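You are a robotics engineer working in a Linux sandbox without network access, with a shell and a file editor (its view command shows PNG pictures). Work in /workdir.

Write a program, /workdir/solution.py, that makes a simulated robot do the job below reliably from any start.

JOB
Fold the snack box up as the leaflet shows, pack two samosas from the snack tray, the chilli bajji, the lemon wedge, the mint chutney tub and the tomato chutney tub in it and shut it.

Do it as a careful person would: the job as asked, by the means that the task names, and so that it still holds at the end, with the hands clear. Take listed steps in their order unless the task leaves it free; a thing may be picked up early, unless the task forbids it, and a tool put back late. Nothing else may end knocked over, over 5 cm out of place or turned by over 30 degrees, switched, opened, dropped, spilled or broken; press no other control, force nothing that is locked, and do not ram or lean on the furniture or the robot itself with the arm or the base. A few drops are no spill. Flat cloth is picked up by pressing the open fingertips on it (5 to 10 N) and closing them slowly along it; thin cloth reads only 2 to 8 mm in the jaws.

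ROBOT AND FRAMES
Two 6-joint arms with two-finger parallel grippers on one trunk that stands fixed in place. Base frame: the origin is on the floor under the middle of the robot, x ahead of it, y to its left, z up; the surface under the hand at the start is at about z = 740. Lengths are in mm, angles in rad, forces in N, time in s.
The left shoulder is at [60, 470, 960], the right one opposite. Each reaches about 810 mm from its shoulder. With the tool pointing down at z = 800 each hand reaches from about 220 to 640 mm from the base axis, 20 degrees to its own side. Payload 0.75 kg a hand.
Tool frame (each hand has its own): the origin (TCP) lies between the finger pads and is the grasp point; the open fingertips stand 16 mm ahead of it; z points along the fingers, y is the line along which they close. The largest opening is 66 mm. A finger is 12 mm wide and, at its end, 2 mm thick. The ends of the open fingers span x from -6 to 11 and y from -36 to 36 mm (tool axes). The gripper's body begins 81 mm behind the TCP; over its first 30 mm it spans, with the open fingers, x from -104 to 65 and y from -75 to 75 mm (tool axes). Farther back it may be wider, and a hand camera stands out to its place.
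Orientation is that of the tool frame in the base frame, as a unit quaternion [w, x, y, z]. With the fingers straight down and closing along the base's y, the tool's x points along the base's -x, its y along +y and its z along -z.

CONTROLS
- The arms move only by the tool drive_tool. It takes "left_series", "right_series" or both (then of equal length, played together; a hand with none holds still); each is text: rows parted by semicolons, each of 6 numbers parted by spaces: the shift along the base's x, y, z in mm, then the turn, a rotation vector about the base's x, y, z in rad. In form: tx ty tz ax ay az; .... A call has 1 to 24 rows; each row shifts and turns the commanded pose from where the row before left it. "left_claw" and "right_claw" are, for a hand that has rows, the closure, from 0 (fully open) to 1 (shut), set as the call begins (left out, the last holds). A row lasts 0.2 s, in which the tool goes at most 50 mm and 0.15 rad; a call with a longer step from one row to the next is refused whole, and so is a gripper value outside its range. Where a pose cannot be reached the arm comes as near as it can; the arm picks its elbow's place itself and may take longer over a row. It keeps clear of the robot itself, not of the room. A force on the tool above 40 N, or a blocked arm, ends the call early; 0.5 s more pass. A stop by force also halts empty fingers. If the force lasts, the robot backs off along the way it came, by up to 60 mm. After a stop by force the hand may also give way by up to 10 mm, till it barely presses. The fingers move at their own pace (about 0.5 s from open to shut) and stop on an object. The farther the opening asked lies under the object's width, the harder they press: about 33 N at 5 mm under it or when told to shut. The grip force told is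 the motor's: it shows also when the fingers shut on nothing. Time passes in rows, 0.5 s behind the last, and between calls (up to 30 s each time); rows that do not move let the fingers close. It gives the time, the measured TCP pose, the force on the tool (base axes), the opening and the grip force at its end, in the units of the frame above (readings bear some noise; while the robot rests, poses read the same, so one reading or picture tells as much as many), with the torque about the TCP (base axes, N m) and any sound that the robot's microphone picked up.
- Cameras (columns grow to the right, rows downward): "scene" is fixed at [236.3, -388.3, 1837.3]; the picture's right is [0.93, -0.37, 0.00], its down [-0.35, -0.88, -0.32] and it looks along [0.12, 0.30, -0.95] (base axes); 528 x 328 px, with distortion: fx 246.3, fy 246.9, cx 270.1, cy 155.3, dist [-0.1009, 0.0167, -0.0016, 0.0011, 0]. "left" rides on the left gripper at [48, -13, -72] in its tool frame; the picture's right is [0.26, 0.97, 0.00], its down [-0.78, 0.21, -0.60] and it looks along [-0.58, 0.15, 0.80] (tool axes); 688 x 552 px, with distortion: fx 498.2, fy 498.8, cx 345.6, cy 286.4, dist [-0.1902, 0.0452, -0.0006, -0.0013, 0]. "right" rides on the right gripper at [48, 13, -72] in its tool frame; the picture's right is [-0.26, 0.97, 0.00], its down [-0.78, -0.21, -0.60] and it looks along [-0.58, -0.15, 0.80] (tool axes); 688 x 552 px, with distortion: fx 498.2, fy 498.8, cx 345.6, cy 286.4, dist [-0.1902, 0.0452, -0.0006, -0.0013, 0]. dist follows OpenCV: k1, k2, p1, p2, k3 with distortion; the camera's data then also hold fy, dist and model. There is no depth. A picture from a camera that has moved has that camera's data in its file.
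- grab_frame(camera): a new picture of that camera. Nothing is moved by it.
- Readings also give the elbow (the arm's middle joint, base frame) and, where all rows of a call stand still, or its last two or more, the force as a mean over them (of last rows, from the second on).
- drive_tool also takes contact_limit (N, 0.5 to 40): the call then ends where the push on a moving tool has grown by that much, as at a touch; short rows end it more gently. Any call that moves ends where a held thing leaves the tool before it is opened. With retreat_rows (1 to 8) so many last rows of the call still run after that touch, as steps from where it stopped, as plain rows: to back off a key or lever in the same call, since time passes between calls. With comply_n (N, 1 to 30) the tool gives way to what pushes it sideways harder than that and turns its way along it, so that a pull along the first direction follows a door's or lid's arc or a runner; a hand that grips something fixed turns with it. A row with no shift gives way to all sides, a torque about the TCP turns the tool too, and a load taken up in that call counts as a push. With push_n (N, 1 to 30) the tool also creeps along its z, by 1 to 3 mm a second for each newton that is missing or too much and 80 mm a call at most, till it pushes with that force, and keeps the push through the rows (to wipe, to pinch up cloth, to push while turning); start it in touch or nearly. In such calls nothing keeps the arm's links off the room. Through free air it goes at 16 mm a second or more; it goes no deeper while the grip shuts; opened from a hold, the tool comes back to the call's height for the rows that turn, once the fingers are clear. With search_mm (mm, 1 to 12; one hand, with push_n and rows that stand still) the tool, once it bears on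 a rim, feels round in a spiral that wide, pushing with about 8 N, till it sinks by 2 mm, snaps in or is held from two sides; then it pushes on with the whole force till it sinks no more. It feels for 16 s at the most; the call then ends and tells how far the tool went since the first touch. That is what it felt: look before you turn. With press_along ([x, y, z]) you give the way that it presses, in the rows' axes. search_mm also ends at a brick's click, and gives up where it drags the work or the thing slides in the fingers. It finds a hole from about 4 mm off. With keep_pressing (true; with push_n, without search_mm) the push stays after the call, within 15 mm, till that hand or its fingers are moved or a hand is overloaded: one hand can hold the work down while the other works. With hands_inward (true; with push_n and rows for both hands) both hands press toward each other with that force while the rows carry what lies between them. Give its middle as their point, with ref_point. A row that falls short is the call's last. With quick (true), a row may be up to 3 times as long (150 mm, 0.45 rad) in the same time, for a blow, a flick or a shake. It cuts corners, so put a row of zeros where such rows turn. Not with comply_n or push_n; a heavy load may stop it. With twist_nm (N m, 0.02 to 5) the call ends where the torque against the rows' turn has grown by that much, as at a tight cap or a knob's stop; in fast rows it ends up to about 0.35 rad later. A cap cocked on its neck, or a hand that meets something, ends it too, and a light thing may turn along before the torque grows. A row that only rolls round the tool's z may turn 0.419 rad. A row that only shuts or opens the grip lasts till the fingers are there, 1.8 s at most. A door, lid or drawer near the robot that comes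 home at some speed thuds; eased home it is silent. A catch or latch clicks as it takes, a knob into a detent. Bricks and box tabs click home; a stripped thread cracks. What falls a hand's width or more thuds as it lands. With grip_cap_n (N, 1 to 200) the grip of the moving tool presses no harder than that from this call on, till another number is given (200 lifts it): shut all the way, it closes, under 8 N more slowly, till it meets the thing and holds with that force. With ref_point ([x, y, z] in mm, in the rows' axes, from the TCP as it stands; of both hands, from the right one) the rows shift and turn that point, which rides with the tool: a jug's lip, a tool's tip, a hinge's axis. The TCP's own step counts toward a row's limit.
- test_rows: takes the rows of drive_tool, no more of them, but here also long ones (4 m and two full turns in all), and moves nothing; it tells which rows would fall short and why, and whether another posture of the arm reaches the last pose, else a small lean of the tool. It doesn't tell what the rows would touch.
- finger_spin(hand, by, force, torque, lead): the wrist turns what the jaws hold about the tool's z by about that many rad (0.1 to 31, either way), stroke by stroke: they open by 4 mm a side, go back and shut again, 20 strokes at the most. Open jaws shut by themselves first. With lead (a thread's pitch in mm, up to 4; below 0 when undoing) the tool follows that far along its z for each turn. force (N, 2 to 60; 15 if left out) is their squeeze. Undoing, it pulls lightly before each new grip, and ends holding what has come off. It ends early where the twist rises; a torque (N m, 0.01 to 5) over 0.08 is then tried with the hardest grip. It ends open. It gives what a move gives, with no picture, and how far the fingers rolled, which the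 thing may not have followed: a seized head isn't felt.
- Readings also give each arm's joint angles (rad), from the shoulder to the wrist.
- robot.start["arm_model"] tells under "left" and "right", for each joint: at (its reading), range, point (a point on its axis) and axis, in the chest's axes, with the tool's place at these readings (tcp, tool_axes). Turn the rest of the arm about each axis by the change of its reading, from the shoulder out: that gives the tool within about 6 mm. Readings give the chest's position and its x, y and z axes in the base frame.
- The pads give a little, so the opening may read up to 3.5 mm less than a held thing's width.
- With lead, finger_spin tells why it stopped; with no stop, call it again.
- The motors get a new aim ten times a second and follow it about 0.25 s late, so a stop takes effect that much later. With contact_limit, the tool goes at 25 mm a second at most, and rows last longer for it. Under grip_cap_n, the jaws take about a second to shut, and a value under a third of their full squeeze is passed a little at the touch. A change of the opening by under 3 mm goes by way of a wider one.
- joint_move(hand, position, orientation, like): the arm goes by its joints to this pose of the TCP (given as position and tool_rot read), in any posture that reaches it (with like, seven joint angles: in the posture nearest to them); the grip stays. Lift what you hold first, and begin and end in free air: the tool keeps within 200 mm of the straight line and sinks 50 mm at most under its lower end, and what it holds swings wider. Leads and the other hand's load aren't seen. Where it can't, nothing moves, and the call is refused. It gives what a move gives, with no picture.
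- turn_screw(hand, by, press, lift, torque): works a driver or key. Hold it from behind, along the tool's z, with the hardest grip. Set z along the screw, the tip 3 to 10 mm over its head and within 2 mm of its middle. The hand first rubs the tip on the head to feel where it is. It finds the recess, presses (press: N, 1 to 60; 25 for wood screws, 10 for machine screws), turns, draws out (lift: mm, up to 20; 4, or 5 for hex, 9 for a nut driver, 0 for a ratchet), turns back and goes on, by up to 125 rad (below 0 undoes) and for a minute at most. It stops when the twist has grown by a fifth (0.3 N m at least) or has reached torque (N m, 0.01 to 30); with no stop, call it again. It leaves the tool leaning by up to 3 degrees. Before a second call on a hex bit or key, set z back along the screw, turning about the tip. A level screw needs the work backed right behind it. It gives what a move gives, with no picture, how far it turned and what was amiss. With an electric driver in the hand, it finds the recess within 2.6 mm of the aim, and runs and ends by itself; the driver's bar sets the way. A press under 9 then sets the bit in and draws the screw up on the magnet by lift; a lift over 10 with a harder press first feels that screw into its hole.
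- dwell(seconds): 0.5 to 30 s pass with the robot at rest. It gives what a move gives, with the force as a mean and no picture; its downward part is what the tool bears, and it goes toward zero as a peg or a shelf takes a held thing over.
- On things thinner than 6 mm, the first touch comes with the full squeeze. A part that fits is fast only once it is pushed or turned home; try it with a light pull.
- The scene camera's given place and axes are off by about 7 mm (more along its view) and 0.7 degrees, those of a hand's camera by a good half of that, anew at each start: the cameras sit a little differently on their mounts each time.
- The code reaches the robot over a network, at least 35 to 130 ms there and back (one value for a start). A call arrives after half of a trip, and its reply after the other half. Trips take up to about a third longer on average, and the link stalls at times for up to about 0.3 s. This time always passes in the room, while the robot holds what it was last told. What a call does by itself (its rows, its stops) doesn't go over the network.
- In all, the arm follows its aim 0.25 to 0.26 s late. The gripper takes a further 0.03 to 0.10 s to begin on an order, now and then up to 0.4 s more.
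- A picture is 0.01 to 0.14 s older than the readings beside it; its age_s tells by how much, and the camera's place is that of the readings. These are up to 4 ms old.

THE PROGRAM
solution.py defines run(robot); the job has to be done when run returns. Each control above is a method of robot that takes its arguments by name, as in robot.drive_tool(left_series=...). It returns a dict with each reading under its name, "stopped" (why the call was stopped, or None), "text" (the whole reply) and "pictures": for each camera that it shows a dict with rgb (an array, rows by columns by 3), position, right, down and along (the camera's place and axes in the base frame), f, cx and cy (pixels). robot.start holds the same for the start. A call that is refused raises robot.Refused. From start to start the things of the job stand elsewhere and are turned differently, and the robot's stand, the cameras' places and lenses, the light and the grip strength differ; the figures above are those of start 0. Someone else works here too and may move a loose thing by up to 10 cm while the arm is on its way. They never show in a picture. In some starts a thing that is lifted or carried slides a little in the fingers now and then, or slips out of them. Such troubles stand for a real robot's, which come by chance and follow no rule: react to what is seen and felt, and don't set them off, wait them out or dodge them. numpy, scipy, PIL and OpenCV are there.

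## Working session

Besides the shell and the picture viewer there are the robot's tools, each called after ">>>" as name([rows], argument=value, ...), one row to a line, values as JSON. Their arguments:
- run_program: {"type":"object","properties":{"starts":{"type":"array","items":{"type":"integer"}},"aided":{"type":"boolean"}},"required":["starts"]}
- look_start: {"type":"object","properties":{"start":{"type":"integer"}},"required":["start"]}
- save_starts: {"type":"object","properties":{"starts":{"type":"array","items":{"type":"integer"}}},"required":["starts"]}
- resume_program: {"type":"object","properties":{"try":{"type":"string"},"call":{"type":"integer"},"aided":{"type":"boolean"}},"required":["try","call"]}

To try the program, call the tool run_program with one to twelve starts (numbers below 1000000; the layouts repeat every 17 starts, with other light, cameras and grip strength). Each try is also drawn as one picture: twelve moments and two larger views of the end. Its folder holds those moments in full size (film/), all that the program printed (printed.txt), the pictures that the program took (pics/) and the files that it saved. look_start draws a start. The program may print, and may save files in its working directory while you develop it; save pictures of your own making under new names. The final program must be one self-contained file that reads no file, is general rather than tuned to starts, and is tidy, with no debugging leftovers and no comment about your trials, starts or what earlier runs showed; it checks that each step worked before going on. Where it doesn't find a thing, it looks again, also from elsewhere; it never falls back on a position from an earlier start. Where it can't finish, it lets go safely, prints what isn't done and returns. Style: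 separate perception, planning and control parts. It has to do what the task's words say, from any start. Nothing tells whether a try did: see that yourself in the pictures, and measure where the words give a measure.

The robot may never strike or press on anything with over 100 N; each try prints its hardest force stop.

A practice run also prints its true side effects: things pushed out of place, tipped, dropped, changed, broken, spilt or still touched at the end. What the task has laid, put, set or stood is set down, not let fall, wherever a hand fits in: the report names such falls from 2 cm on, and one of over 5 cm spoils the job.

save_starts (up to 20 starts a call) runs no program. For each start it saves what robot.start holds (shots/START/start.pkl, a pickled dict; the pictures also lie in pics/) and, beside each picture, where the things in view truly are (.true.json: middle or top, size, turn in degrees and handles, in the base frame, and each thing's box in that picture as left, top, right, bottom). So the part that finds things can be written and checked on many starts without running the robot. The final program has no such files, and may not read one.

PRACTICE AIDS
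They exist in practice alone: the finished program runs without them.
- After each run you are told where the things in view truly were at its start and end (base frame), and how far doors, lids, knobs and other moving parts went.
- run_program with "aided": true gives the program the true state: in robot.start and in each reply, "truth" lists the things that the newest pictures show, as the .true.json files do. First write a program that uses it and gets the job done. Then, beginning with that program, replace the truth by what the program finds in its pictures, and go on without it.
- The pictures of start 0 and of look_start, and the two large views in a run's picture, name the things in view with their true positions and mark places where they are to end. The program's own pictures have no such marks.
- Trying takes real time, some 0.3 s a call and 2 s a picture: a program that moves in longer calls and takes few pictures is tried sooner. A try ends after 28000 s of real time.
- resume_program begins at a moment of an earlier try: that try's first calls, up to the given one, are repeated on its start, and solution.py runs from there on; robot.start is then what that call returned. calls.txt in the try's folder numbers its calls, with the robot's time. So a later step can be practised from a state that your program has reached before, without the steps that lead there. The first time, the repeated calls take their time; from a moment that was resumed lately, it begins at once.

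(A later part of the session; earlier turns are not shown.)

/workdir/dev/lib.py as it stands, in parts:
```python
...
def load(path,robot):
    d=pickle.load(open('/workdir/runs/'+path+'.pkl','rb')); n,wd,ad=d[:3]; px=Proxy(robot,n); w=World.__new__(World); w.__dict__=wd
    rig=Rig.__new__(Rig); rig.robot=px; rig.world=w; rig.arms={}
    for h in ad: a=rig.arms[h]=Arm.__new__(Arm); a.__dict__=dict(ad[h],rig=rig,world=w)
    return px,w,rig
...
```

```bash
cd /workdir/runs; for r in 019 022 024 025 026 027; do echo "#### $r"; grep -v "^exec" ${r}_start8/solution.py | cut -c1-420; done
```

```text
#### 019
def run(robot):
    px,w,A=load('018_start8/in',robot); L,R=A['left'],A['right']; B=w.box()
    off=vec(3.5,33,16); Fb=lambda *f:B[:3,:3]@vec(*f); N=9; r=241.5
    up=lambda T,d:frame(T[:3,:3],T[:3,3]+[0,0,d])
    def P(y,z,a=0,x=0): return B@at([x,y,z],rot(EX*a)@tool_axes([.2,-.12,-1],[0,1,0]),off)
    arc=lambda a:P(-96.6+r*np.cos(a),1+r*np.sin(a),a*.8); F=lambda a:Fb(0,-N*np.cos(a)-1*np.sin(a),-N*np.sin(a)+1*np.cos(a))
    R.follow([P(144,0)],20,push=Fb(0,-N,-2)); a0=0
    for k,top in enumerate([15,25,33,42]):
        ph=rad(np.linspace(a0,top,4)); a0=top; R.follow([arc(a) for a in ph],30,push=[F(a) for a in ph]); where(px,R,'lift%d'%top,off); snap(px,L,'s%d'%(k+1))
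        if R.lag()@Fb(0,1,0)>15: break
    ph=rad(np.linspace(a0,a0-15,4)); R.follow([arc(a) for a in ph],30,push=[F(a) for a in ph]); a=ph[-1]; snap(px,L,'t0')
    R.follow([arc(a)],30); R.follow([P(-96.6+(r+25)*np.cos(a),(r+25)*np.sin(a),a*.8)],30); snap(px,L,'t1'); dump('up',px,w,A)
    R.follow([P(170,100,0)],60); snap(px,R,'t2'); px.dwell(seconds=10); snap(px,L,'t3')
#### 022
def run(robot):
    px,w,rig=load('020_start8/up',robot); L,R=rig.arms['left'],rig.arms['right']; B=w.box()
    Fb=lambda *f:B[:3,:3]@vec(*f); X=-45; psi=rad(15)
    def C(tilt,bend=0): return crease(panel_frames(B@turned_about(PANELS['side-'].pivot,EX*rad(tilt)),{'side+':rad(bend)}),'side+',X)
    T,op=fork(C(25),48.3,8,rad(20),psi,-1); off=vec(3.5,33,16)
    def S(tilt,under,depth,lean,psi):
        p=apply(C(tilt),[0,48.3-under,-CARD/2-depth]); return at(p,fork(C(0),48,8,rad(90-lean),rad(psi),-1)[0][:3,:3],off)
    A=up(S(0,-6,0,19,0),2.5)
    R.follow([up(R.target(),20),up(A,50)],120,claw=66); R.learn(); R.follow([A],50); R.learn(); where(px,R,'out',off); snap(px,R,'a0')
    R.follow([up(S(0,3.5,0,22,0),1.5)],30,push=Fb(0,-2,0)); where(px,R,'under',off); snap(px,R,'a1')
    R.follow([S(8,6,6,29,0),S(20,15,8,42,5),S(30,25,5,45,15),S(36,28,3,45,15)],60,push=[Fb(0,-2,1),Fb(0,-2,2),Fb(0,-2,2),Fb(0,-2,2)]); where(px,R,'top',off); snap(px,R,'a2')
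    R.follow([fork(C(25),48.3,8,rad(20),psi,-1,66)[0]],50,push=Fb(0,-.4,.8)); snap(px,R,'a3')
    R.follow([fork(C(25),48.3,8,rad(20),psi,-1,40)[0]],50,push=Fb(0,-.4,.8),claw=40)
    R.follow([T],50,push=Fb(0,-.4,.8),claw=op-1); where(px,R,'fork'); snap(px,R,'a4')
    L.follow([L.target()],50); L.follow([up(L.target(),60)],80); fly(L,frame(leaning(0,0),[330,330,950])); snap(px,R,'a5'); dump('fork',px,rig)
    G=lambda tilt,a,o=None:fork(C(tilt,a-tilt),48.3,8,rad(20),psi,-1,o)[0]; dn=vec(0,0,-4)
    R.follow([G(15,35),G(7,48),G(0,60)],50,push=[dn*.3,dn*.6,dn]); where(px,R,'60'); snap(px,R,'b0')
    a0=60
    for k,a in enumerate([80,98,112]):
        R.follow([G(0,b) for b in np.linspace(a0,a,5)],40,push=dn); where(px,R,'at%d'%a); snap(px,R,'b%d'%(k+1))
        R.follow([G(0,b) for b in np.linspace(a,a-20,4)],40,push=dn*.5); a0=a-20
        R.grip(op+20); snap(px,R,'c%d'%(k+1)); 
        if k<2: R.grip(op-1)
    R.follow([back(R.target(),80)],80); px.dwell(seconds=30); snap(px,R,'d'); dump('near',px,rig)
#### 024
def run(robot):
    job,px,w=jload('022_start8/fork',robot); L,R=job.arms['left'],job.arms['right']; B=w.box()
    job.offset=B@inverse(frame(rot_z(rad(87)),(422,31,740)))
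    bite=Bite('side+',-45,rad(20),rad(15),-1); w.assume('side-',rad(15),rad(2))
    def G(tilt,a,dx=0):
        base=shifted(B,dx*EX)@turned_about(PANELS['side-'].pivot,EX*rad(tilt)); return bite.holding(job.frames(base,**{'side+':rad(a-tilt)}))
    dn=vec(0,0,-3); R.follow([G(15,35),G(7,50,-10),G(2,62,-25),G(0,70,-40)],60,push=[dn*.3,dn*.6,dn,dn])
    w.x[0]-=40; w.loosen('box',[3,3,.02]); w.assume('side+',rad(69),rad(2))
    job.look_at(L,apply(w.box(),[30,0,0]),rad(-90)); jdump('f70',job)
    poses,forces=job.push_path(bite,rad(70),rad(150))
    job.hold(L,[(60,-30),(75,-50)],np.vstack([hand_cloud(T,66) for T in poses[::3]]+[hand_cloud(R.target(),20)]))
    for k,end in enumerate([120,145,145,160]):
        poses,forces=job.push_path(bite,rad(70 if k==0 else 60),rad(end))
        if k==0: R.follow([poses[0]],70,push=forces[0],claw=66)
        R.follow(poses,25,push=forces); where(px,R,'end'); snap(px,R,'p%d'%k)
        if k==2: px.dwell(seconds=20)
        poses,forces=job.push_path(bite,rad(end),rad(55)); R.follow(poses,25,push=[f*u for f,u in zip(forces,np.linspace(1,0,len(forces)))],claw=66); snap(px,R,'q%d'%k)
    R.follow([up(R.target(),60)],80); w.assume('side+',rad(90),rad(6)); job.let_go(L); job.park(L); job.look_at(R,apply(w.box(),[0,40,0]),rad(90)); jdump('near',job)
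#### 025
def run(robot):
    job,px,w=jload('024_start8/near',robot); L,R=job.arms['left'],job.arms['right']
    for n in('front ear+','back ear+'): w.assume(n,rad(-6),rad(2))
    job.park(R)
    arm,bite=job.choose_push('side-',[L,R],[45,-45],rad(130)); px.log(arm.hand,bite.__dict__); H=job.arms[OTHER[arm.hand]]; a0=w.angle('side-')
    poses,forces=job.push_path(bite,a0,rad(132),a0); out=job.push_path(bite,a0,rad(132),a0,6)[0][0]
    sg=np.sign(bite.along*PANELS['side-'].axis[0])
    job.hold(H,[(-sg*30,0),(-sg*45,10),(-sg*60,20)],np.vstack([hand_cloud(T,66) for T in poses[::3]]))
    job.travel(arm,up(out,35),66); arm.follow([out],50); where(px,arm,'in'); snap(px,arm,'a0'); kept=a0
    for k,(end,dw) in enumerate([(132,0),(132,0),(132,0),(132,5),(132,15),(132,30),(132,60)]):
        poses,forces=job.push_path(bite,a0 if k==0 else rad(55),rad(end),kept); kept=rad(70)
        arm.follow(poses,30,push=forces); px.log(px.last['t']); where(px,arm,'end'); snap(px,arm,'p%d'%k)
        while dw>0: px.dwell(seconds=min(dw,30)); dw-=30
        poses,forces=job.push_path(bite,rad(end),rad(55),kept); arm.follow(poses,40,push=[f*u for f,u in zip(forces,np.linspace(1,0,len(forces)))],claw=66); px.log(px.last['t']); snap(px,arm,'q%d'%k)
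    arm.follow([up(arm.target(),60)],80); w.assume('side-',rad(83),rad(6)); w.loosen('box',[2,2,.01]); job.let_go(H); job.park(R); job.look_at(L,apply(w.box(),[0,0,0]),rad(-90)); jdump('far',job)
#### 026
def run(robot):
    job,px,w=jload('025_start8/far',robot); L,R=job.arms['left'],job.arms['right']; D=rad(145)
    ears=['front ear+','front ear-']; bites=[job.choose_twist(L,e,D) for e in ears]
    job.hold(R,[(-40,0),(-65,0)],np.vstack([hand_cloud(T,24) for b in bites for T in job.twist_path(b,0,D)]))
    for b in bites:
        job.twist(L,b,D); job.look(L)
    job.look_at(L,apply(w.box(),[110,0,20]),rad(-90),200); jdump('ears',job)
#### 027
def run(robot):
    job,px,w=jload('026_start8/ears',robot); L,R=job.arms['left'],job.arms['right']
    job.let_go(R)
    bite=job.choose_roll(); poses,forces=job.roll_path(bite,ROLL); B=w.box()[:3,:3]; px.log(bite.flip,bite.slant)
    job.travel(L,shifted(poses[0],B@[25,0,30]),OPEN); job.look(L); poses,forces=job.roll_path(bite,ROLL)
    L.follow([shifted(poses[0],B@[20,0,2])]); L.learn()
    job.take_wall(R,'side+',[0,20],hand_cloud(poses[0],OPEN)); T=R.target()
    R.follow([shifted(T,20*EZ)],50); snap(px,L,'a0')
    L.follow([shifted(poses[0],1*EZ)],40); snap(px,L,'a1'); where(px,L,'under')
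    R.follow([shifted(T,3*EZ)],50); job.leave_wall(R); snap(px,L,'a2')
    job.hold(R,[(-55,0),(-75,0)],np.vstack([hand_cloud(T,OPEN) for T in poses]),25); snap(px,L,'a3'); jdump('under',job)
    R.follow([R.target()],push=B@[4,0,-25])
    for k in range(1,len(poses)):
        L.follow([poses[k]],40,push=forces[k]); where(px,L,str(ROLL[k][:3])); snap(px,L,'b%d'%k)
    px.dwell(seconds=5); jdump('rolled',job)
    p,f=job.roll_path(bite,[(91,91,15,0,9,0,4),(90,70,15,0,9,0,2),(80,53,15,0,9,0,1),(50,53,15,0,9,0,0)]); L.follow(p,50,push=f); L.follow([shifted(p[-1],30*EZ)]); snap(px,L,'c'); jdump('loose',job)
```

```bash
cd /workdir/runs; for r in 029 030 032 033 034 035 036 037 040; do echo "#### $r"; grep -v "^exec" ${r}_start8/solution.py | cut -c1-420; done
```

```text
#### 029
def run(robot):
    job,px,w=jload('027_start8/under',robot); L,R=job.arms['left'],job.arms['right']
    bite=Bite('inner',0,0,0,-1); poses,forces=job.roll_path(bite,ROLL); B=w.box(); Rb=B[:3,:3]
    for k in range(1,len(poses)):
        L.follow([poses[k]],40,push=forces[k])
        if k>4: where(px,L,str(ROLL[k][:3])); snap(px,L,'a%d'%k)
    px.dwell(seconds=5)
    p,f=job.roll_path(bite,[(87,88,20,0,10,0,3),(80,65,20,0,10,0,2),(60,55,20,0,10,0,0)]); L.follow(p,50,push=f); L.follow([shifted(p[-1],30*EZ)]); snap(px,L,'c'); jdump('loose',job)
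    Rt=min((Rb@oriented(-EZ,f*EX) for f in (1,-1)),key=lambda M:np.linalg.norm(rotvec(M@L.pose()[:3,:3].T)))
    P=lambda xin,z,op: placed(apply(B,[xin+op/2,0,z]),Rt)
    L.follow([P(135,110,42),P(135,76,42)],80,claw=42); L.learn()
    steps=[(84,72,42,-1,-1),(63,58,42,0,-3),(61,44,42,3,-6),(64,33,42,4,-7),(71,25,42,4,-6),(74,23,30,4,-6),(80,19,22,4,-5),(86,16,14,3,-4),(88.2,15,10,1,-4)]
    for k,(x,z,op,fx,fz) in enumerate(steps):
        L.follow([P(x,z,op)],40,push=Rb@[fx,0,fz],claw=op if op>10 else 0); where(px,L,str((x,z,op))); snap(px,L,'b%d'%k)
    px.log(list(px.last)); px.dwell(seconds=3); L.follow([L.target()],claw=30); L.follow([shifted(L.target(),70*EZ)],80); snap(px,L,'d'); jdump('front',job)
#### 030
def run(robot):
    job,px,w=jload('029_start8/loose',robot); L,R=job.arms['left'],job.arms['right']
    B=w.box(); Rb=B[:3,:3]; R.follow([R.target()],push=[0,0,-22])
    f=min((1,-1),key=lambda f:np.linalg.norm(rotvec(Rb@oriented(-EZ,f*EX)@L.pose()[:3,:3].T)))
    def P(x,z,op,b): return B@placed(vec(x,0,z),rot_y(-rad(b))@oriented(-EZ,f*EX),TIP-[0,f*op/2,0])
    L.follow([P(135,110,52,0),P(135,78,52,0)],80,claw=52); L.learn()
    steps=[(84,76,52,0,-1,-1),(57,62,52,0,0,-3),(54,50,52,0,2,-6),(55,38,52,0,2,-12),(61,27,46,0,3,-9),(67,20,36,6,3,-5),(74,15,28,10,3,-1),(82,14,20,12,2,3),(86.5,14,15,12,0,3),(86.5,14,14,12,0,0),(86.5,12,14,12,0,-10)]
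    for k,(x,z,op,b,fx,fz) in enumerate(steps):
        L.follow([P(x,z,op,b)],40,push=Rb@[fx,0,fz],claw=op if op>14 else 0); where(px,L,str((x,z,op)),TIP-[0,f*L.opening/2,0]); snap(px,L,'b%d'%k)
        if k==6: jdump('ride',job)
    px.dwell(seconds=3); L.follow([L.target()],claw=30); L.follow([shifted(L.target(),70*EZ)],80); snap(px,L,'d'); jdump('front',job)
#### 032
def run(robot):
    job,px,w=jload('031_start8/front',robot); L,R=job.arms['left'],job.arms['right']
    B=w.box(); Rb=B[:3,:3]; f=1
    f=max((1,-1),key=lambda f:job.plan.room('left',[B@placed(vec(90,0,14),oriented(-EZ,f*EX))],30))
    def P(x,z,op,b=0): return B@placed(vec(x,0,z),rot_y(-rad(b))@oriented(-EZ,f*EX),TIP-[0,f*op/2,0])
    job.travel(L,P(76,70,36),36); snap(px,L,'a'); L.follow([P(78,15,36)],60); L.learn(); R.follow([R.target()],push=Rb@[-5,0,-25]); jdump('in',job)
    for F in (0,3,6,9,12,15,18):
        L.follow([P(87,15,36)],30,push=Rb@[F,0,-F*.4]); where(px,L,'F%d'%F,TIP-[0,f*18,0]); snap(px,L,'b%d'%F)
    px.dwell(seconds=2); snap(px,L,'c'); L.follow([P(80,15,36)],30); snap(px,L,'d'); L.follow([P(78,70,36)],60); px.dwell(seconds=10); snap(px,L,'e'); jdump('front',job)
#### 033
def run(robot):
    job,px,w=jload('032_start8/front',robot); L,R=job.arms['left'],job.arms['right']
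    B=w.box(); Rb=B[:3,:3]; R.follow([R.target()],push=[0,0,-15])
    f=max((1,-1),key=lambda f:job.plan.room('left',[B@placed(vec(90,0,52),oriented(-EZ,f*EY))],0,job.plan.other_arm('left')))
    P=lambda x,z: B@placed(vec(x,0,z),oriented(-EZ,f*EY))
    job.travel(L,P(89,66),0); L.settle(P(89,66)); snap(px,L,'a')
    for F in (5,10,15,20,26):
        L.follow([P(89,50)],30,push=-F*EZ); where(px,L,'F%d'%F); snap(px,L,'b%d'%F); px.log([(k,v) for k,v in px.last.items() if 'sound' in k])
    px.dwell(seconds=5); snap(px,L,'b99'); job.let_go(L); snap(px,L,'c'); px.dwell(seconds=20); job.look_at(L,apply(B,[80,0,20]),rad(90),200); jdump('front',job)
#### 034
def run(robot):
    job,px,w=jload('033_start8/front',robot); L,R=job.arms['left'],job.arms['right']; D=rad(145)
    for n in ('front','top','inner'): w.assume(n,rad(90),rad(1))
    for n in ('side+','side-','front ear+','front ear-'): w.assume(n,rad(90),rad(1))
    job.let_go(R)
    ears=['back ear+','back ear-']; bites=[job.choose_twist(R,e,D) for e in ears]
    job.look_at(R,apply(w.box(),[-110,0,20]),rad(90),250)
    job.hold(L,[(45,-40),(55,-55),(45,40)],np.vstack([hand_cloud(T,24) for b in bites for T in job.twist_path(b,0,D)]))
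    for b in bites:
        job.twist(R,b,D); job.look(R)
    job.look_at(R,apply(w.box(),[-300,0,0]),rad(90),250); jdump('bears',job)
#### 035
RAISE=[(3,0,0,35,12,0,0),(17,14,3,22,12,.5,2),(36,12,3,16,12,.5,1.5),(60,10,2,16,14,0,1),(90,9,2,25,16,0,1),(93,13,3,25,16,0,2)]
def run(robot):
    job,px,w=jload('034_start8/bears',robot); L,R=job.arms['left'],job.arms['right']
    job.let_go(L); B=w.box(); Rb=B[:3,:3]
    def path(bite,steps):
        P,F=[],[]
        for b,l,f,lean,ov,grab,force in steps:
            fr=job.frames(back=rad(b),lid=rad(l),flap=rad(f)); P.append(bite.pushing(fr,rad(90-b-l-f-lean),ov)); F.append(bite.crease(fr)[:3,:3]@[0,-grab,force])
        return P,F
    steps=[np.array(a)*(1-u)+np.array(b)*u for a,b in zip(RAISE,RAISE[1:]) for u in (0,.5)]+[RAISE[-1]]
    al=20*PANELS['flap'].axis[1]
    bite=max((Bite('flap',al,0.,s,f) for s in rad([0,15,-15]) for f in (1,-1)),key=lambda b:min(25,job.plan.room('right',path(b,steps)[0],OPEN))/(1+b.slant**2))
    P,F=path(bite,steps); px.log(bite.slant,bite.flip,job.plan.room('right',P,OPEN))
    job.travel(R,shifted(P[0],Rb@[-25,0,30]),OPEN); job.look(R); P,F=path(bite,steps)
    R.follow([shifted(P[0],Rb@[-20,0,2])]); R.learn()
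    avoid=np.vstack([hand_cloud(T,OPEN) for T in P]+[box_cloud({k:v for k,v in job.frames(back=rad(93),lid=rad(13)).items() if 'lid' in lineage(k)})])
    a=PANELS['side+'].axis[0]
    cand=[Bite('side+',x*a,0.,s,f,20) for x in (-40,-25,-10) for s in rad([0,20,-20,35,-35]) for f in (1,-1)]
    sc=lambda b:min(job.plan.room('left',[drawn_back(b.pinching(job.frames()),45),b.pinching(job.frames())],10,avoid),20)-.2*b.along*a-5*abs(b.slant)
    hb=max(cand,key=sc); px.log(hb.along*a,hb.slant,hb.flip,sc(hb)); T=hb.pinching(job.frames())
    job.travel(L,drawn_back(T,45),30); L.follow([T],70); L.grip(0)
    L.follow([shifted(T,35*EZ)],50); snap(px,R,'a0'); snap(px,L,'a1')
    R.follow([shifted(P[0],1*EZ)],40); snap(px,R,'a2'); where(px,R,'under')
    L.follow([shifted(T,3*EZ),T],50,push=[np.zeros(3),-15*EZ]); snap(px,R,'a3'); jdump('under',job)
    for k in range(2,len(P),2):
        R.follow(P[k-1:k+1],80,push=F[k-1:k+1]); where(px,R,str(steps[k][:3])); snap(px,R,'b%d'%k)
    px.dwell(seconds=7); jdump('raised',job)
    p,f=path(bite,[(80,5,1,0,12,0,0),(62,0,0,0,12,0,0),(45,0,0,0,12,0,0)]); R.follow(p,80,push=f); snap(px,R,'c'); R.follow([shifted(p[-1],Rb@[-25,0,45])]); snap(px,R,'d')
    w.assume('back',rad(52),rad(5)); w.assume('lid',0,rad(2)); job.look(R); jdump('float',job)
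#### 036
def run(robot):
    job,px,w=jload('035_start8/float',robot); L,R=job.arms['left'],job.arms['right']
    w.assume('back',rad(40),rad(3)); w.assume('lid',rad(4),rad(1.5)); w.loosen('box',[4,4,.01])
    job.look_at(R,apply(job.frames()['lid'],[-270,0,0]),rad(90),200)
    for wing in ('wing+','wing-'):
        p=PANELS[wing]; cand=[]
        for sl,fl in product((55,65),(1,-1)):
            b=Bite(wing,(-296-p.pivot[0])*p.axis[0],0.,rad(sl)*p.axis[0],fl,27)
            if (inverse(job.frames()['lid'])@b.pinching(job.frames()))[0,2]<0: b.slant*=-1
            P=job.twist_path(b,0,rad(160)); cand.append((job.plan.room('right',[drawn_back(P[0],35)]+P,0),sl,b))
        px.log([(round(c[0]),c[1],c[2].flip,c[2].slant) for c in cand]); b=max(cand,key=lambda c:min(c[0],20)-.1*c[1])[2]
        P=job.twist_path(b,0,rad(20)); job.travel(R,drawn_back(P[0],35),30); R.follow(P[:1],70); snap(px,R,wing+'0'); R.grip(0); a0=0
        for a in (20,40,70,110,140,155,165):
            R.follow(job.twist_path(b,rad(a0),rad(a)),120); a0=a; where(px,R,str(a)); snap(px,R,wing+'%03d'%a)
        px.dwell(seconds=7); R.follow(job.twist_path(b,rad(a0),rad(90)),120); R.grip(24); R.follow([drawn_back(R.target(),35)],90); snap(px,R,wing+'z'); w.assume(wing,rad(88),rad(6)); jdump(wing,job)
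#### 037
def run(robot):
    job,px,w=jload('036_start8/wing-',robot); L,R=job.arms['left'],job.arms['right']
    w.assume('back',rad(39),rad(3)); w.assume('lid',rad(1),rad(1.5)); w.assume('flap',0,rad(3)); w.loosen('box',[4,4,.02])
    job.look_at(R,apply(job.frames()['lid'],[-270,0,0]),rad(90),200)
    cand=[]; D=rad(98)
    for al,sl,fl in product((0,40),(0,20,-20,40,-40,55,-55),(1,-1)):
        b=Bite('flap',al,0.,rad(sl),fl,17)
        P=job.twist_path(b,0,D); cand.append((job.plan.room('right',[drawn_back(P[0],35)]+P,0,job.plan.other_arm('right')),sl,b))
    px.log([(round(c[0]),c[2].along,c[1],c[2].flip) for c in cand if c[0]>-50]); b=max(cand,key=lambda c:min(c[0],20)-.1*abs(c[1]))[2]
    P=job.twist_path(b,0,rad(20)); job.travel(R,drawn_back(P[0],35),30); R.follow(P[:1],70); snap(px,R,'f0'); R.grip(0); a0=0
    for a in (20,60,98):
        R.follow(job.twist_path(b,rad(a0),rad(a)),120); a0=a; where(px,R,str(a)); snap(px,R,'f%03d'%a)
    px.dwell(seconds=2); R.follow(job.twist_path(b,rad(a0),rad(52)),120); R.grip(24); R.follow([drawn_back(R.target(),35)],90); snap(px,R,'fz'); w.assume('flap',rad(50),rad(6))
    job.leave_wall(L); w.loosen('box',[4,4,.02]); w.loosen('back',.05); job.look_at(L,apply(w.box(),[-30,0,20]),rad(-90),260); jdump('flap',job)
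#### 040
def run(robot):
    job,px,w=jload('037_start8/flap',robot); L,R=job.arms['left'],job.arms['right']; w.assume('back',rad(38),.02); w.assume('lid',rad(.5),.02)
    B=w.box(); Rb=B[:3,:3]; OP=66
    FR=lambda b,l,f=52: job.frames(back=rad(b),lid=rad(l),flap=rad(f))
    def poke(b,l,s,lean,f,clear=0,OP=OP):
        return placed(apply(FR(b,l)['lid'],[-144.8-s,0,-1-clear]),Rb@rot_y(-rad(lean))@oriented(-EZ,f*EX),TIP+[0,f*(OP/2+1),0])
    S=[(38,0,168,65,0,0),(60,3,168,58,.6,0),(88,8,164,50,1,.5),(91,20,158,45,3,1.5),(91,40,145,35,2.5,2),(91,55,100,22,2.5,1.5),(90,62,62,16,3.5,2),(89,65,44,16,4,2),(89,66,44,40,4,0)]
    f=max((1,-1),key=lambda r:job.plan.room('right',[poke(*s[:4],r) for s in S],OP)); P=[poke(*s[:4],f) for s in S]; px.log('flip',f,job.plan.room('right',P,OP))
    F=[FR(*s[:2])['lid'][:3,:3]@[s[5],0,s[4]] for s in S]
    fr=job.frames()
    avoid=np.vstack([hand_cloud(T,OP) for T in P[:5]]+[box_cloud({k:v for k,v in FR(91,l).items() if 'lid' in lineage(k) or k in('top','inner')}) for l in (20,30,42)])
    cand=[Bite('side+',x,0.,s,f,26) for x in (30,40,50) for s in rad([-20,-30,-40]) for f in (1,-1)]
    sc=lambda b:min(job.plan.room('left',[drawn_back(b.pinching(fr),45),b.pinching(fr)],20,avoid),10)-.1*b.along-2*abs(b.slant)
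    hb=max(cand,key=sc); px.log(hb.along,hb.slant,hb.flip,sc(hb)); T=hb.pinching(fr)
    job.travel(L,drawn_back(T,45),26); L.follow([T],70); L.grip(0); L.follow([T],push=-14*EZ); where(px,L,'pinch')
    job.travel(R,poke(*S[0][:4],f,25),OP)
    for k in range(len(S)):
        R.follow([P[k]],80,push=F[k]); where(px,R,str(S[k])); snap(px,R,'a%d'%k)
        if k==4: L.follow([T]); L.grip(22); L.follow([drawn_back(T,60)],90); snap(px,L,'a4b')
    P[-1]=poke(90,66,44,40,f,0,58); R.follow([P[-1]],20,push=-4*EZ,claw=58); where(px,R,'nest'); snap(px,R,'a9')
    w.assume('back',rad(90),.03); w.assume('lid',rad(66),.05); w.loosen('box',[5,5,.03]); jdump('over',job)
    def tuck(l,a,f,clear=0): return placed(apply(FR(90,l,a)['flap'],[-327.9-26,0,-2-clear]),Rb@rot_y(rad(45))@oriented(-EZ,f*EX))
    Q=[(66,52,0),(70,70,2),(72,88,3.5),(75,104,5),(79,104,5),(82,102,5)]
    g=max((1,-1),key=lambda r:job.plan.room('left',[tuck(*q[:2],r) for q in Q],0))
    job.travel(L,tuck(66,52,g,25),0); snap(px,L,'b')
    for k,(l,a,fx) in enumerate(Q):
        job.rig.play(L.along([tuck(l,a,g)],40,push=Rb@[-fx,0,-.3*fx]),R.along([P[-1]],push=Rb@[fx,0,-2])); where(px,L,str((l,a))); snap(px,L,'c%d'%k)
    R.follow([poke(90,82,44,32,f,0,58)],push=Rb@[5,0,-4]); snap(px,R,'d0')
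    job.rig.play(L.along([drawn_back(L.target(),40)],40),R.along([R.target()],push=Rb@[0,0,-4])); snap(px,L,'d1'); jdump('tucked',job)
    press=lambda z:B@placed(vec(70,0,z),rot_y(rad(30))@oriented(-EZ,g*EX))
    L.follow([shifted(press(100),Rb@[30,0,0]),press(85)],80); L.follow([press(51)],40,push=-5*EZ); snap(px,L,'d2'); px.dwell(seconds=20); snap(px,L,'d3'); jdump('pressed',job)
    R.follow([drawn_back(R.target(),30)]); snap(px,L,'d4'); job.let_go(L); snap(px,L,'d5'); px.dwell(seconds=30); snap(px,L,'d6'); px.dwell(seconds=30); snap(px,L,'d7')
```

```bash
cd /workdir/runs; grep -v "^exec" 018_start8/solution.py | cut -c1-420; echo; cat ../dev/p2.py | cut -c1-300; cat ../dev/p1.py | cut -c1-300; cat ../dev/last.sh; cat 041_start0/dbg.txt | cut -c1-200
```

```text
def run(robot):
    px,w,A=load('013_start8/cal',robot); L,R=A['left'],A['right']; B=w.box()
    Rh=tool_axes([-.7,-.2,-1],[0,1,.15]); H=B@at([25,-112,CARD+3],Rh); px.log(np.degrees(w.readings_for('left',H)))
    fly(L,frame(H[:3,:3],H[:3,3]+[0,0,50]),claw=0); H2=frame(H[:3,:3],H[:3,3]+[0,0,15]); L.follow([H2]); L.learn()
    L.follow([H,H],30,push=[(0,0,0),(0,0,-24)]); where(px,L,'hold')
    off=vec(3.5,33,16); Fb=lambda *f:B[:3,:3]@vec(*f); N=5; r=241.5
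    def P(y,z,a=0): return B@at([0,y,z],rot(-EX*(0-a*.8))@tool_axes([.2,-.12,-1],[0,1,0]),off)
    arc=lambda a:P(-96.6+r*np.cos(a),1+r*np.sin(a),a); F=lambda a:Fb(0,-N*np.cos(a)-1*np.sin(a),-N*np.sin(a)+1*np.cos(a))
    fly(R,P(155,70),claw=66); R.follow([P(153,15)]); R.learn(); snap(px,R,'s0',True); B=w.box()
    R.follow([P(150,10),P(148,.5)],25); where(px,R,'down',off)
    R.follow([P(144,0),P(144,0)],20,push=[(0,0,0),Fb(0,-N,-2)]); where(px,R,'in',off); dump('in',px,w,A)
    a0=0
    for k,top in enumerate([5,10,20,30,40,30,20,10,3]):
        ph=rad(np.linspace(a0,top,4)); a0=top; R.follow([arc(a) for a in ph],30,push=[F(a) for a in ph]); where(px,R,'lift%d'%top,off); snap(px,L,'s%d'%(k+1))
        if R.lag()@Fb(0,1,0)>15: break
    T=R.pose(); R.follow([T],30); R.follow([P(158,apply(inverse(B)@T,off)[2]),P(165,60)],30); snap(px,L,'u0'); snap(px,R,'u1')
    L.follow([H2,frame(H[:3,:3],H[:3,3]+[0,0,70])],40); snap(px,L,'u2'); px.dwell(seconds=20); snap(px,L,'u3'); dump('far',px,w,A)

exec(open('/workdir/dev/lib.py').read()); exec(open('dev/lay.py').read().split("if __name__")[0])
ims=[]
for k in (0,1,2,3,4,5,6,7,9,10,14,16):
    w=World.__new__(World); w.__dict__=pickle.load(open('dev/w%d.pkl'%k,'rb')); t=things(k); V=[view_of(f) for f in sorted(glob.glob('runs/041_start%d/pics/*.png'%k))][3:]
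    out=[]; food=[]; t0=time.time()
    for v in V[:2]+V[-2:]:
        T=find_things(w,v)
        for th in T:
            c=min((np.linalg.norm(th.place()[:2]-a['centre'][:2]+(rot_z(rad(a['yaw']))@[0,7,0])[:2]*(th.name=='samosa')),n) for n,a in t.items() if n.startswith(th.name))
            out.append('%s %.0f %.1f%s'%(th.name[:3],c[0],th.misfit,'' if th.whole==1 else '/%.1f'%th.whole))
            if th.kind is not TUB and c[0]<20 and all(np.linalg.norm(th.place()-f.place())>25 for f in food): food.append(th)
        out.append('|')
    t1=time.time(); tr=find_tray(w,[V[0],V[-2]],food); lf=find_leaflet(w,[V[2],view_of('runs/041_start%d/pics/000_scene.png'%k)])
    print(k,' '.join(out),'%.1f %.1fs'%(t1-t0,time.time()-t1))
    im,seen,X,Y=plan_view(w,V[2],V[2].light,740,4.5); im=np.repeat(np.clip((im-4)*150,0,255).astype(np.uint8)[...,None],3,2).copy(); px=lambda P:np.round((P[:,:2]-[X[0,0],Y[0,0]])/4.5).astype(np.int32)
    cv2.polylines(im,[px(apply(tr,vec((135,70,0),(135,-70,0),(-135,-70,0),(-135,70,0))))],True,(255,0,0)); cv2.polylines(im,[px(apply(lf,vec((0,210,0),(0,-210,0),(193,-210,0),(193,210,0))))],True,(0,0,255))
    ims.append(np.ascontiguousarray(im.transpose(1,0,2)[::-1,::-1]))
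sheet(ims,4)
exec(open('/workdir/dev/lib.py').read())
for k in (0,1,2,3,4,5,6,7,9,10,14,16):
    d='runs/041_start%d/pics/'%k; V=[view_of(f) for f in sorted(glob.glob(d+'*.png'))][3:]
    w=World(pic(d+'000_scene.png')); t=time.time(); s=[w.see_fingers(v) for v in V[:2]]; t=time.time()-t
    f,p=find_box(w,V[2],rad(np.arange(0,360,3))); w.put_box(p,[8,8,.04]); t=time.time(); r=[w.see_box(v) for v in V[2:11]]; t=time.time()-t
    print(k,np.round(s,2),'%.1fs'%t,w.x[w.at['left','mount']][:3],w.x[w.at['right','mount']][:3],'%.2f %.2f'%(f,min(a.share() for a in r)),w.x[:3])
    pickle.dump(w.__dict__,open('dev/w%d.pkl'%k,'wb'))
#!/bin/bash
# show the newest run's log
d=$(ls -d /workdir/runs/* | tail -1); echo $d; cut -c1-${2:-220} $d/dbg.txt | tail -${1:-60}; tail -5 $d/printed.txt
[0] t0 13:33:09
[3] fingers 0.8833333333333333
[3] fingers 1.0
[4] blank [465.     0.     1.15] 0.7906309
[4] look scene 004 [237 214] err [-0.  0.] 0.0 |  | box [461.0, 15.0, 741.0] 158.0 tilt 0 | 
[6] look left 006 [103 103] err [4.6 6.4] -0.0 |  | box [461.0, 15.0, 741.0] 158.0 tilt 0 | 
[7] look right 007 [97 96] err [8.5 5.2] 0.1 |  | box [461.0, 15.0, 741.0] 158.0 tilt 0 | 
[9] look left 009 [67 67] err [9.5 5.8] -0.1 |  | box [461.0, 15.0, 741.0] 158.0 tilt 0 | 
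[10] look right 010 [49 48] err [8.9 5.7] 0.0 |  | box [461.0, 15.0, 741.0] 158.0 tilt 0 | 
[12] look left 012 [122 119] err [9.6 5.6] -0.1 |  | box [461.0, 15.0, 741.0] 158.0 tilt 0 | 
[13] look right 013 [96 95] err [8.  7.8] -0.5 |  | box [461.0, 15.0, 741.0] 158.0 tilt 0 | 
[15] look left 015 [93 93] err [8.  7.8] -0.5 |  | box [461.0, 15.0, 741.0] 158.0 tilt 0 | 
[16] look right 016 [73 72] err [8.  7.9] -0.5 |  | box [461.0, 15.0, 741.0] 158.0 tilt 0 | 
[16] t1 13:33:41
```

View /workdir/start0/pics/000_scene.png

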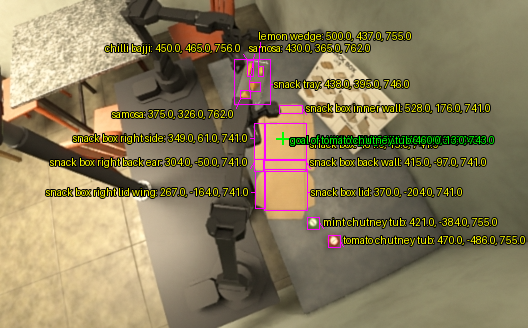

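```bash
cd /workdir/runs; grep -v "^exec" 020_start8/solution.py | cut -c1-330; for r in 019 020 022; do echo "## $r"; cut -c1-170 ${r}_start8/dbg.txt | sed -E 's/turn \[[^]]*\]//; s/  +/ /g' | head -24; done; cd ..; python3 -c "
import json
for k in range(17):
    t=json.load(open('shots/%d/pics/000_scene.true.json'%k))['things']; print(k,[a['name'] for a in t if not a['name'].startswith('snack box')]) if k<3 else print(k,sum(a['name']=='samosa' for a in t),end='; ')"
```

```text
def fork(C,W,s,lead,lean,flip):
    "C: crease frame (x axis, y out, z normal; origin mid-thickness). returns pose, opening"
    z=-vec(0,np.cos(lead),np.sin(lead)); n=vec(0,-np.sin(lead),np.cos(lead))
    w=max((W-s)*(np.sin(lead)-0.098*np.cos(lead))+CARD*np.cos(lead),CARD)
    R=rot(n*lean)@tool_axes(z,n*flip)
    return C@at(vec(0,s,CARD/2)-n*w/2,R),w
def crease(F,name,along):
    p=PANELS[name]; return F[name]@frame(np.array([p.axis,p.out,EZ]).T,p.pivot+p.axis*along)
def run(robot):
    px,w,rig=load('018_start8/in',robot); L,R=rig.arms['left'],rig.arms['right']; B=w.box()
    off=vec(3.5,33,16); Fb=lambda *f:B[:3,:3]@vec(*f); N=9; r=241.5
    def P(y,z,a=0,x=0): return B@at([x,y,z],rot(EX*a)@tool_axes([.2,-.12,-1],[0,1,0]),off)
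    arc=lambda a:P(-96.6+r*np.cos(a),1+r*np.sin(a),0); F=lambda a:Fb(0,-N*np.cos(a)-2*np.sin(a),-N*np.sin(a)+2*np.cos(a))
    R.follow([P(144,0)],20,push=Fb(0,-N,-2)); a0=0
    for k,top in enumerate([20,37]):
        ph=rad(np.linspace(a0,top,6)); a0=top; R.follow([arc(a) for a in ph],40,push=[F(a) for a in ph]); where(px,R,'lift%d'%top,off); snap(px,L,'s%d'%(k+1))
    ph=rad(np.linspace(a0,a0-16,4)); R.follow([arc(a) for a in ph],40,push=[F(a)*k for a,k in zip(ph,[1,.8,.6,.3])]); a=ph[-1]; snap(px,L,'t0')
    R.follow([P(-96.6+(r+25)*np.cos(a),(r+25)*np.sin(a))],30); snap(px,L,'t1'); dump('up',px,rig)
    th=rad(px.truth['snack box left side']['now'])
    base=B@turned_about(PANELS['side-'].pivot,EX*th); C=crease(panel_frames(base,{}),'side+',0)
    lead=rad(25); T,op=fork(C,48.3,8,lead,rad(15),-1); px.log(op,w.readings_for('right',T),R.q,T[:3,:3])
    R.follow([up(R.target(),70),back(T,70)],100,claw=op+20); R.learn(); R.follow([T],50); where(px,R,'in'); snap(px,R,'f0'); R.grip(op-1); snap(px,R,'f1'); dump('fork',px,rig)
## 019
[30] lift15 r tip [ -0.9 135. 62.5] err [-0.9 -1.7 -1. ] F [-10.9 15.8 3. ] ex [-2.7 -7. 1.6] w 66.0
[31] s1 box [425.0, 31.0, 765.0] 177.0 tilt 14 | Rside=3.9 Lside=14.0 front=1.7 back=4.1
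[32] lift25 r tip [ -0.8 121.3 100.2] err [-0.8 -1. -2.9] F [-10.7 16.6 2.7] ex [-2. -7. 1.8] w 66.0
[33] s2 box [430.0, 31.0, 780.0] 177.0 tilt 23 | Rside=4.8 Lside=23.4 front=2.7
[34] lift33 r tip [ 0. 104.9 129.9] err [ 0. -1.1 -2.6] F [-11.9 17.3 2. ] ex [-3.1 -6.1 1.4] w 66.0
[35] s3 box [436.0, 31.0, 792.0] 177.0 tilt 31 | Rside=5.4 Lside=31.4 front=3.3
## 020
[30] lift20 r tip [ -0.3 128.2 85.1] err [-0.3 -2.2 1.5] ex [-1.4 -7.7 -2. ] w 66.0 sq 0.1
[31] s1 box [428.0, 32.0, 774.0] 177.0 tilt 20 | Rside=4.5 Lside=19.5 front=2.3
[32] lift37 r tip [-19.6 57.1 142.5] err [-19.6 -39.2 -3.8] ex [-0.3 0.9 -0.5] w 66.0 sq 0.0
[33] s2 box [422.0, 32.0, 745.0] 177.0 tilt 2 | Lside=2.4 front=0.4 Lbackear=0.2 Rside=0.4 back=0.4
[35] t0 box [422.0, 32.0, 745.0] 177.0 tilt 2 | Lside=2.4 Rside=0.4 front=0.4 Rfrontear=-0.4 Lbackear=0.2
[37] t1 box [422.0, 32.0, 745.0] 177.0 tilt 2 | Lside=2.4 Rside=0.4 front=0.4 Rfrontear=-0.4 Lbackear=0.2
[37] checkpoint up
[37] 16.080436556433924 [ 1.46 0.99 1.48 -1.55 0.97 0.91] [ 1.17 0.67 1.26 -0.07 0.94 -0.35] [[ 0.18 -0.46 0.87]
 [-0.98 0.02 0.22]
 [-0.12 -0.89 -0.44]]
[38] ! right hand out of reach, approached as far as the arm can: row 11 (row 11: the arm would meet the robot's body; short by 9.0 mm and 0.052 rad)
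## 022
[39] out r tip [-45. 152.1 3.2] err [-0. 0.7 0.4] ex [ 0.4 -0.4 -0.3] w 66.0 sq 0.1
[40] a0 box [422.0, 32.0, 745.0] 177.0 tilt 2 | Rside=0.4 Lside=2.4 Rbackear=-0.3 front=0.4 back=0.4 Lbackear=0.2
[41] under r tip [-46.5 140.8 0.6] err [-1.5 -0.6 -0.9] ex [ 0. -1.7 1.4] w 66.0 sq 0.0
[42] a1 box [421.0, 32.0, 745.0] 177.0 tilt 2 | Lside=2.1 Rside=0.4 Rbackear=-0.3 front=0.4 back=0.3 Lbackear=0.2
[43] top r tip [-46.1 76.9 125.3] err [-1.1 -1.9 2. ] ex [ 0.6 -1.9 0.6] w 66.0 sq 0.2
[44] a2 box [440.0, 31.0, 798.0] 177.0 tilt 36 | Lside=35.7 Rside=3.4 Rbackear=-0.3 Lfrontear=0.2 front=3.3 back=11.0 Lbackear=0.2
[46] a3 box [430.0, 31.0, 782.0] 177.0 tilt 25 | Lside=24.7 Rside=3.0 Rbackear=-0.3 Lfrontear=0.2 front=3.3 back=6.3 Lbackear=0.2
[48] fork r tip [-45.9 88.4 84. ] err [-0.9 -1.3 0.7] ex [-1.9 1. 0.6] w 12.4 sq 0.0
[49] a4 box [430.0, 31.0, 782.0] 177.0 tilt 25 | Rside=3.1 Lside=25.0 Rbackear=-0.3 Lfrontear=0.2 front=3.3 back=6.4 Lbackear=0.2
[53] a5 box [433.0, 29.0, 784.0] 178.0 tilt 22 | Rside=4.3 Rbackear=-0.3 back=1.9 Rfrontear=-0.4 front=1.0 lid=1.2
[53] checkpoint fork
[54] 60 r tip [-46.8 104.4 8.5] err [-1.8 -1.2 0.5] ex [ 1.7 -0.1 -5.9] w 13.3 sq 6.3
[55] b0 box [423.0, 30.0, 741.0] 177.0 tilt 0 | Rside=58.4 Rbackear=-0.3 Rfrontear=-0.4 front=0.8 Lside=15.3
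[56] at80 r tip [-46.4 100.8 11.5] err [-1.4 -2.1 0.8] ex [-0. 0.9 -2.9] w 13.0 sq 5.6
[57] b1 box [423.0, 30.0, 741.0] 177.0 tilt 0 | Rside=78.5 Rbackear=-0.3 Rfrontear=-0.4 front=0.8 Lside=15.3
[60] c1 box [426.0, 30.0, 742.0] 177.0 tilt 0 | Rside=40.8 Rbackear=-0.3 Rfrontear=-0.4 front=0.7 Lside=15.2
[61] ! stopped in row 1 (right hand): the held thing left the tool; the commanded pose is now the measured one
0 ['samosa', 'samosa', 'chilli bajji', 'lemon wedge', 'mint chutney tub', 'tomato chutney tub', 'snack tray']
1 ['samosa', 'samosa', 'chilli bajji', 'lemon wedge', 'mint chutney tub', 'tomato chutney tub', 'snack tray']
2 ['samosa', 'samosa', 'chilli bajji', 'lemon wedge', 'mint chutney tub', 'tomato chutney tub']
3 2; 4 2; 5 2; 6 2; 7 2; 8 2; 9 2; 10 2; 11 2; 12 2; 13 2; 14 2; 15 2; 16 2; 
```

```bash
cd /workdir/runs; grep -v "^exec" 031_start8/solution.py | cut -c1-260; for r in 030 031 032 033; do echo "## $r"; cut -c1-190 ${r}_start8/dbg.txt | sed -E 's/turn \[[^]]*\]//; s/box \[.*tilt 0//; s/ [LR](back|front)ear=[-0-9.]*//g; s/ [LR]side=[0-9.]*//g; s/  +/ /g' | tail -${N:-19} | cut -c1-130; done
```

```text
def run(robot):
    job,px,w=jload('030_start8/front',robot); L,R=job.arms['left'],job.arms['right']
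    for n,a in zip(['front','top','inner','side+','side-','front ear+','front ear-'],[90,70,109,89,89,90,90]): w.assume(n,rad(a),rad(1))
    w.loosen('box',[3,3,.02]); job.look(L)
    B=w.box(); Rb=B[:3,:3]
    f=min((1,-1),key=lambda f:np.linalg.norm(rotvec(Rb@oriented(-EZ,f*EX)@L.pose()[:3,:3].T)))
    P=lambda x,z: B@placed(vec(x,0,z),oriented(-EZ,f*EX))
    L.follow([P(91.5,62)],60,claw=0); L.learn(); snap(px,L,'a')
    for F in (5,10,15,20,26):
        L.follow([P(91.5,51)],30,push=-F*EZ); where(px,L,'F%d'%F); snap(px,L,'b%d'%F); px.log([(k,v) for k,v in px.last.items() if 'sound' in k])
    px.dwell(seconds=5); job.let_go(L); snap(px,L,'c'); px.dwell(seconds=20); job.look_at(L,apply(B,[80,0,20]),rad(90),200); jdump('front',job)
## 030
[206] (55, 38, 52) l tip [59.5 0.5 40.1] err [4.3 0.5 2.1] ex [ -0.9 -1.7 -15.9] w 51.5 sq 0.0
[207] b3 | walltop=94.1 inner=16.3 front=88.5 back=0.2
[208] (61, 27, 46) l tip [64.7 0.4 24.7] err [ 3.7 0.4 -2.3] ex [ 1.1 -0.9 -8.6] w 45.9 sq 1.2
[209] b4 | walltop=97.6 front=88.9 inner=42.7 back=0.2
[210] (67, 20, 36) l tip [67.8 0.7 19.4] err [ 0.8 0.7 -0.6] ex [ 3. 0.1 -4.4] w 36.1 sq 0.8
[211] b5 | inner=52.2 walltop=97.1 front=88.6 back=0.2
[212] (74, 15, 28) l tip [70.6 0.4 18. ] err [-2.9 0.4 3.1] ex [ 3.4 -0.4 -3.9] w 28.9 sq 0.7
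[213] b6 | inner=57.4 walltop=97.4 front=88.6 back=0.2
[213] checkpoint ride
[214] (82, 14, 20) l tip [73.4 0.4 18.3] err [-7.1 0.4 4.6] ex [ 3.9 -0.4 -0.2] w 23.0 sq 18.3
[215] b7 | inner=67.2 walltop=91.4 front=90.5 back=0.2
[216] (86.5, 14, 15) l tip [77.6 0. 21.7] err [-7.4 0. 8.1] ex [ 1.3 -0.8 -3.8] w 18.1 sq 18.5
[217] b8 box [386.0, 29.0, 742.0] 178.0 tilt 1 | inner=89.1 walltop=77.0 front=90.6 back=0.8
[218] (86.5, 14, 14) l tip [84.8 -0.9 20.8] err [-3.3 -0.9 6.5] ex [ 0.6 -0.2 -5.3] w 10.8 sq 30.6
[219] b9 | inner=110.3 walltop=69.7 front=90.5 back=0.2
[220] (86.5, 12, 14) l tip [84.6 -1. 20.6] err [-3.4 -1. 8.3] ex [ -0. -0.8 -17.4] w 10.9 sq 30.6
[221] b10 | inner=110.1 walltop=69.9 front=90.5 back=0.2
[225] d | back=0.2 walltop=69.6 inner=108.7 front=89.8
[225] checkpoint front
## 031
[228] a | walltop=69.6 back=0.2 inner=108.6 front=89.8
[229] F5 l tip [93.4 1.5 48.8] err [ 1.9 1.5 -2.2] ex [ 0.2 0. -2.9] w 0.1 sq 25.8
[230] b5 | walltop=69.6 inner=108.5 back=0.2 front=89.8
[230] []
[231] F10 l tip [93.4 1.5 48.6] err [ 1.9 1.5 -2.4] ex [ 0.2 0.4 -7.4] w 0.1 sq 25.9
[232] b10 | walltop=69.7 inner=108.4 back=0.2 front=89.7
[232] []
[233] F15 l tip [93.4 1.5 48.6] err [ 1.9 1.5 -2.4] ex [ 0.2 0.4 -12.4] w 0.1 sq 25.4
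[234] b15 | walltop=69.7 inner=108.4 back=0.2 front=89.7
[234] []
[235] F20 l tip [93.4 1.5 48.4] err [ 1.9 1.5 -2.6] ex [ 0.2 0.4 -17.2] w 0.1 sq 25.4
[236] b20 | walltop=69.8 inner=108.3 back=0.2 front=89.7
[236] []
[237] F26 l tip [93.3 1.7 48.2] err [ 1.8 1.7 -2.8] ex [ 0.4 0.5 -22.9] w 0.1 sq 25.7
[238] b26 | walltop=69.8 inner=108.2 back=0.2 front=89.7
[238] []
[241] c | back=0.2 walltop=69.8 inner=107.8 front=89.7
[244] look left 244 [26 16] err [ 1.4 -0.3] 1.4 | front=90.0 top=69.9 inner=108.9 side+=89.2 frontear+=90.0 backear+=-6.0 side-=88
[244] checkpoint front
## 032
[249] checkpoint in
[250] F0 l tip [81.6 2.5 15.8] err [-5.4 2.5 0.8] ex [ 1.8 -0.5 0.1] w 36.0 sq 1.8
[251] b0 | front=89.6 inner=106.4 walltop=70.0 back=0.2
[252] F3 l tip [82.1 2.6 15.3] err [-4.9 2.6 0.3] ex [5.3 0.2 0.1] w 36.7 sq 3.5
[253] b3 | front=89.6 inner=106.4 walltop=70.0 back=0.2
[254] F6 l tip [82.5 2.5 15.1] err [-4.5 2.5 0.1] ex [ 8.2 0.5 -1. ] w 37.2 sq 4.6
[255] b6 | front=89.6 inner=106.4 walltop=70.0 back=0.2
[256] F9 l tip [83.2 2.8 14.8] err [-3.8 2.8 -0.2] ex [10.7 0.2 -2.4] w 38.3 sq 7.5
[257] b9 | front=89.6 inner=106.8 walltop=70.0 back=0.2
[258] F12 l tip [84.1 2.5 14.9] err [-2.9 2.5 -0.1] ex [13.2 0.1 -4. ] w 38.1 sq 7.5
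[259] b12 | front=89.7 inner=107.5 walltop=70.0 back=0.2
[260] F15 l tip [86.3 2.7 14.7] err [-0.7 2.7 -0.3] ex [14.1 -1.1 -7.1] w 39.1 sq 9.7
[261] b15 | front=89.9 inner=108.1 walltop=72.1 back=0.2
[262] F18 l tip [87.3 3.1 14.5] err [ 0.3 3.1 -0.5] ex [16.6 -1.4 -8.5] w 39.4 sq 12.0
[263] b18 | front=89.8 inner=107.1 walltop=73.1 back=0.2
[265] c | front=89.7 inner=105.5 walltop=74.8 back=0.2
[267] d | front=89.6 inner=103.7 walltop=75.2 back=0.2
[270] e | back=0.2 walltop=76.0 inner=102.9 front=89.6
[270] checkpoint front
## 033
[277] F5 l tip [90.2 1.7 51.1] err [1.2 1.7 1.1] ex [-0.7 -0.9 -6.5] w 0.0 sq 24.0
[278] b5 | walltop=81.0 back=0.2 inner=98.1 front=90.0
[278] []
[279] F10 l tip [90.4 1.7 51.1] err [1.4 1.7 1.1] ex [ -0.7 -0.8 -11.5] w 0.0 sq 24.5
[280] b10 | walltop=81.5 back=0.2 inner=97.6 front=89.5
[280] []
[281] F15 l tip [90.5 1.8 51. ] err [1.5 1.8 1. ] ex [ -0.6 -0.9 -16.5] w 0.0 sq 23.6
[282] b15 | walltop=81.5 back=0.2 inner=97.6 front=89.5
[282] []
[283] F20 l tip [90.6 1.7 50.7] err [1.6 1.7 0.7] ex [ -0.5 -0.6 -21. ] w 0.0 sq 24.8
[284] b20 | walltop=82.6 back=0.2 inner=96.5 front=89.5
[284] []
[285] F26 l tip [90.3 1.5 50.1] err [1.3 1.5 0.1] ex [ 0.2 0.1 -25.8] w 0.0 sq 24.1
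[286] b26 | walltop=87.3 back=0.2 front=89.4 inner=91.9
[286] []
[288] b99 | walltop=90.1 back=0.2 front=89.4 inner=89.0
[290] c | back=0.2 walltop=90.2 front=89.4 inner=89.0
[293] look left 293 [27 19] err [-0.8 -0.6] 0.5 | front=90.0 top=70.0 inner=108.9 side+=89.0 frontear+=90.0 backear+=-6.0 side-=88
[293] checkpoint front
```

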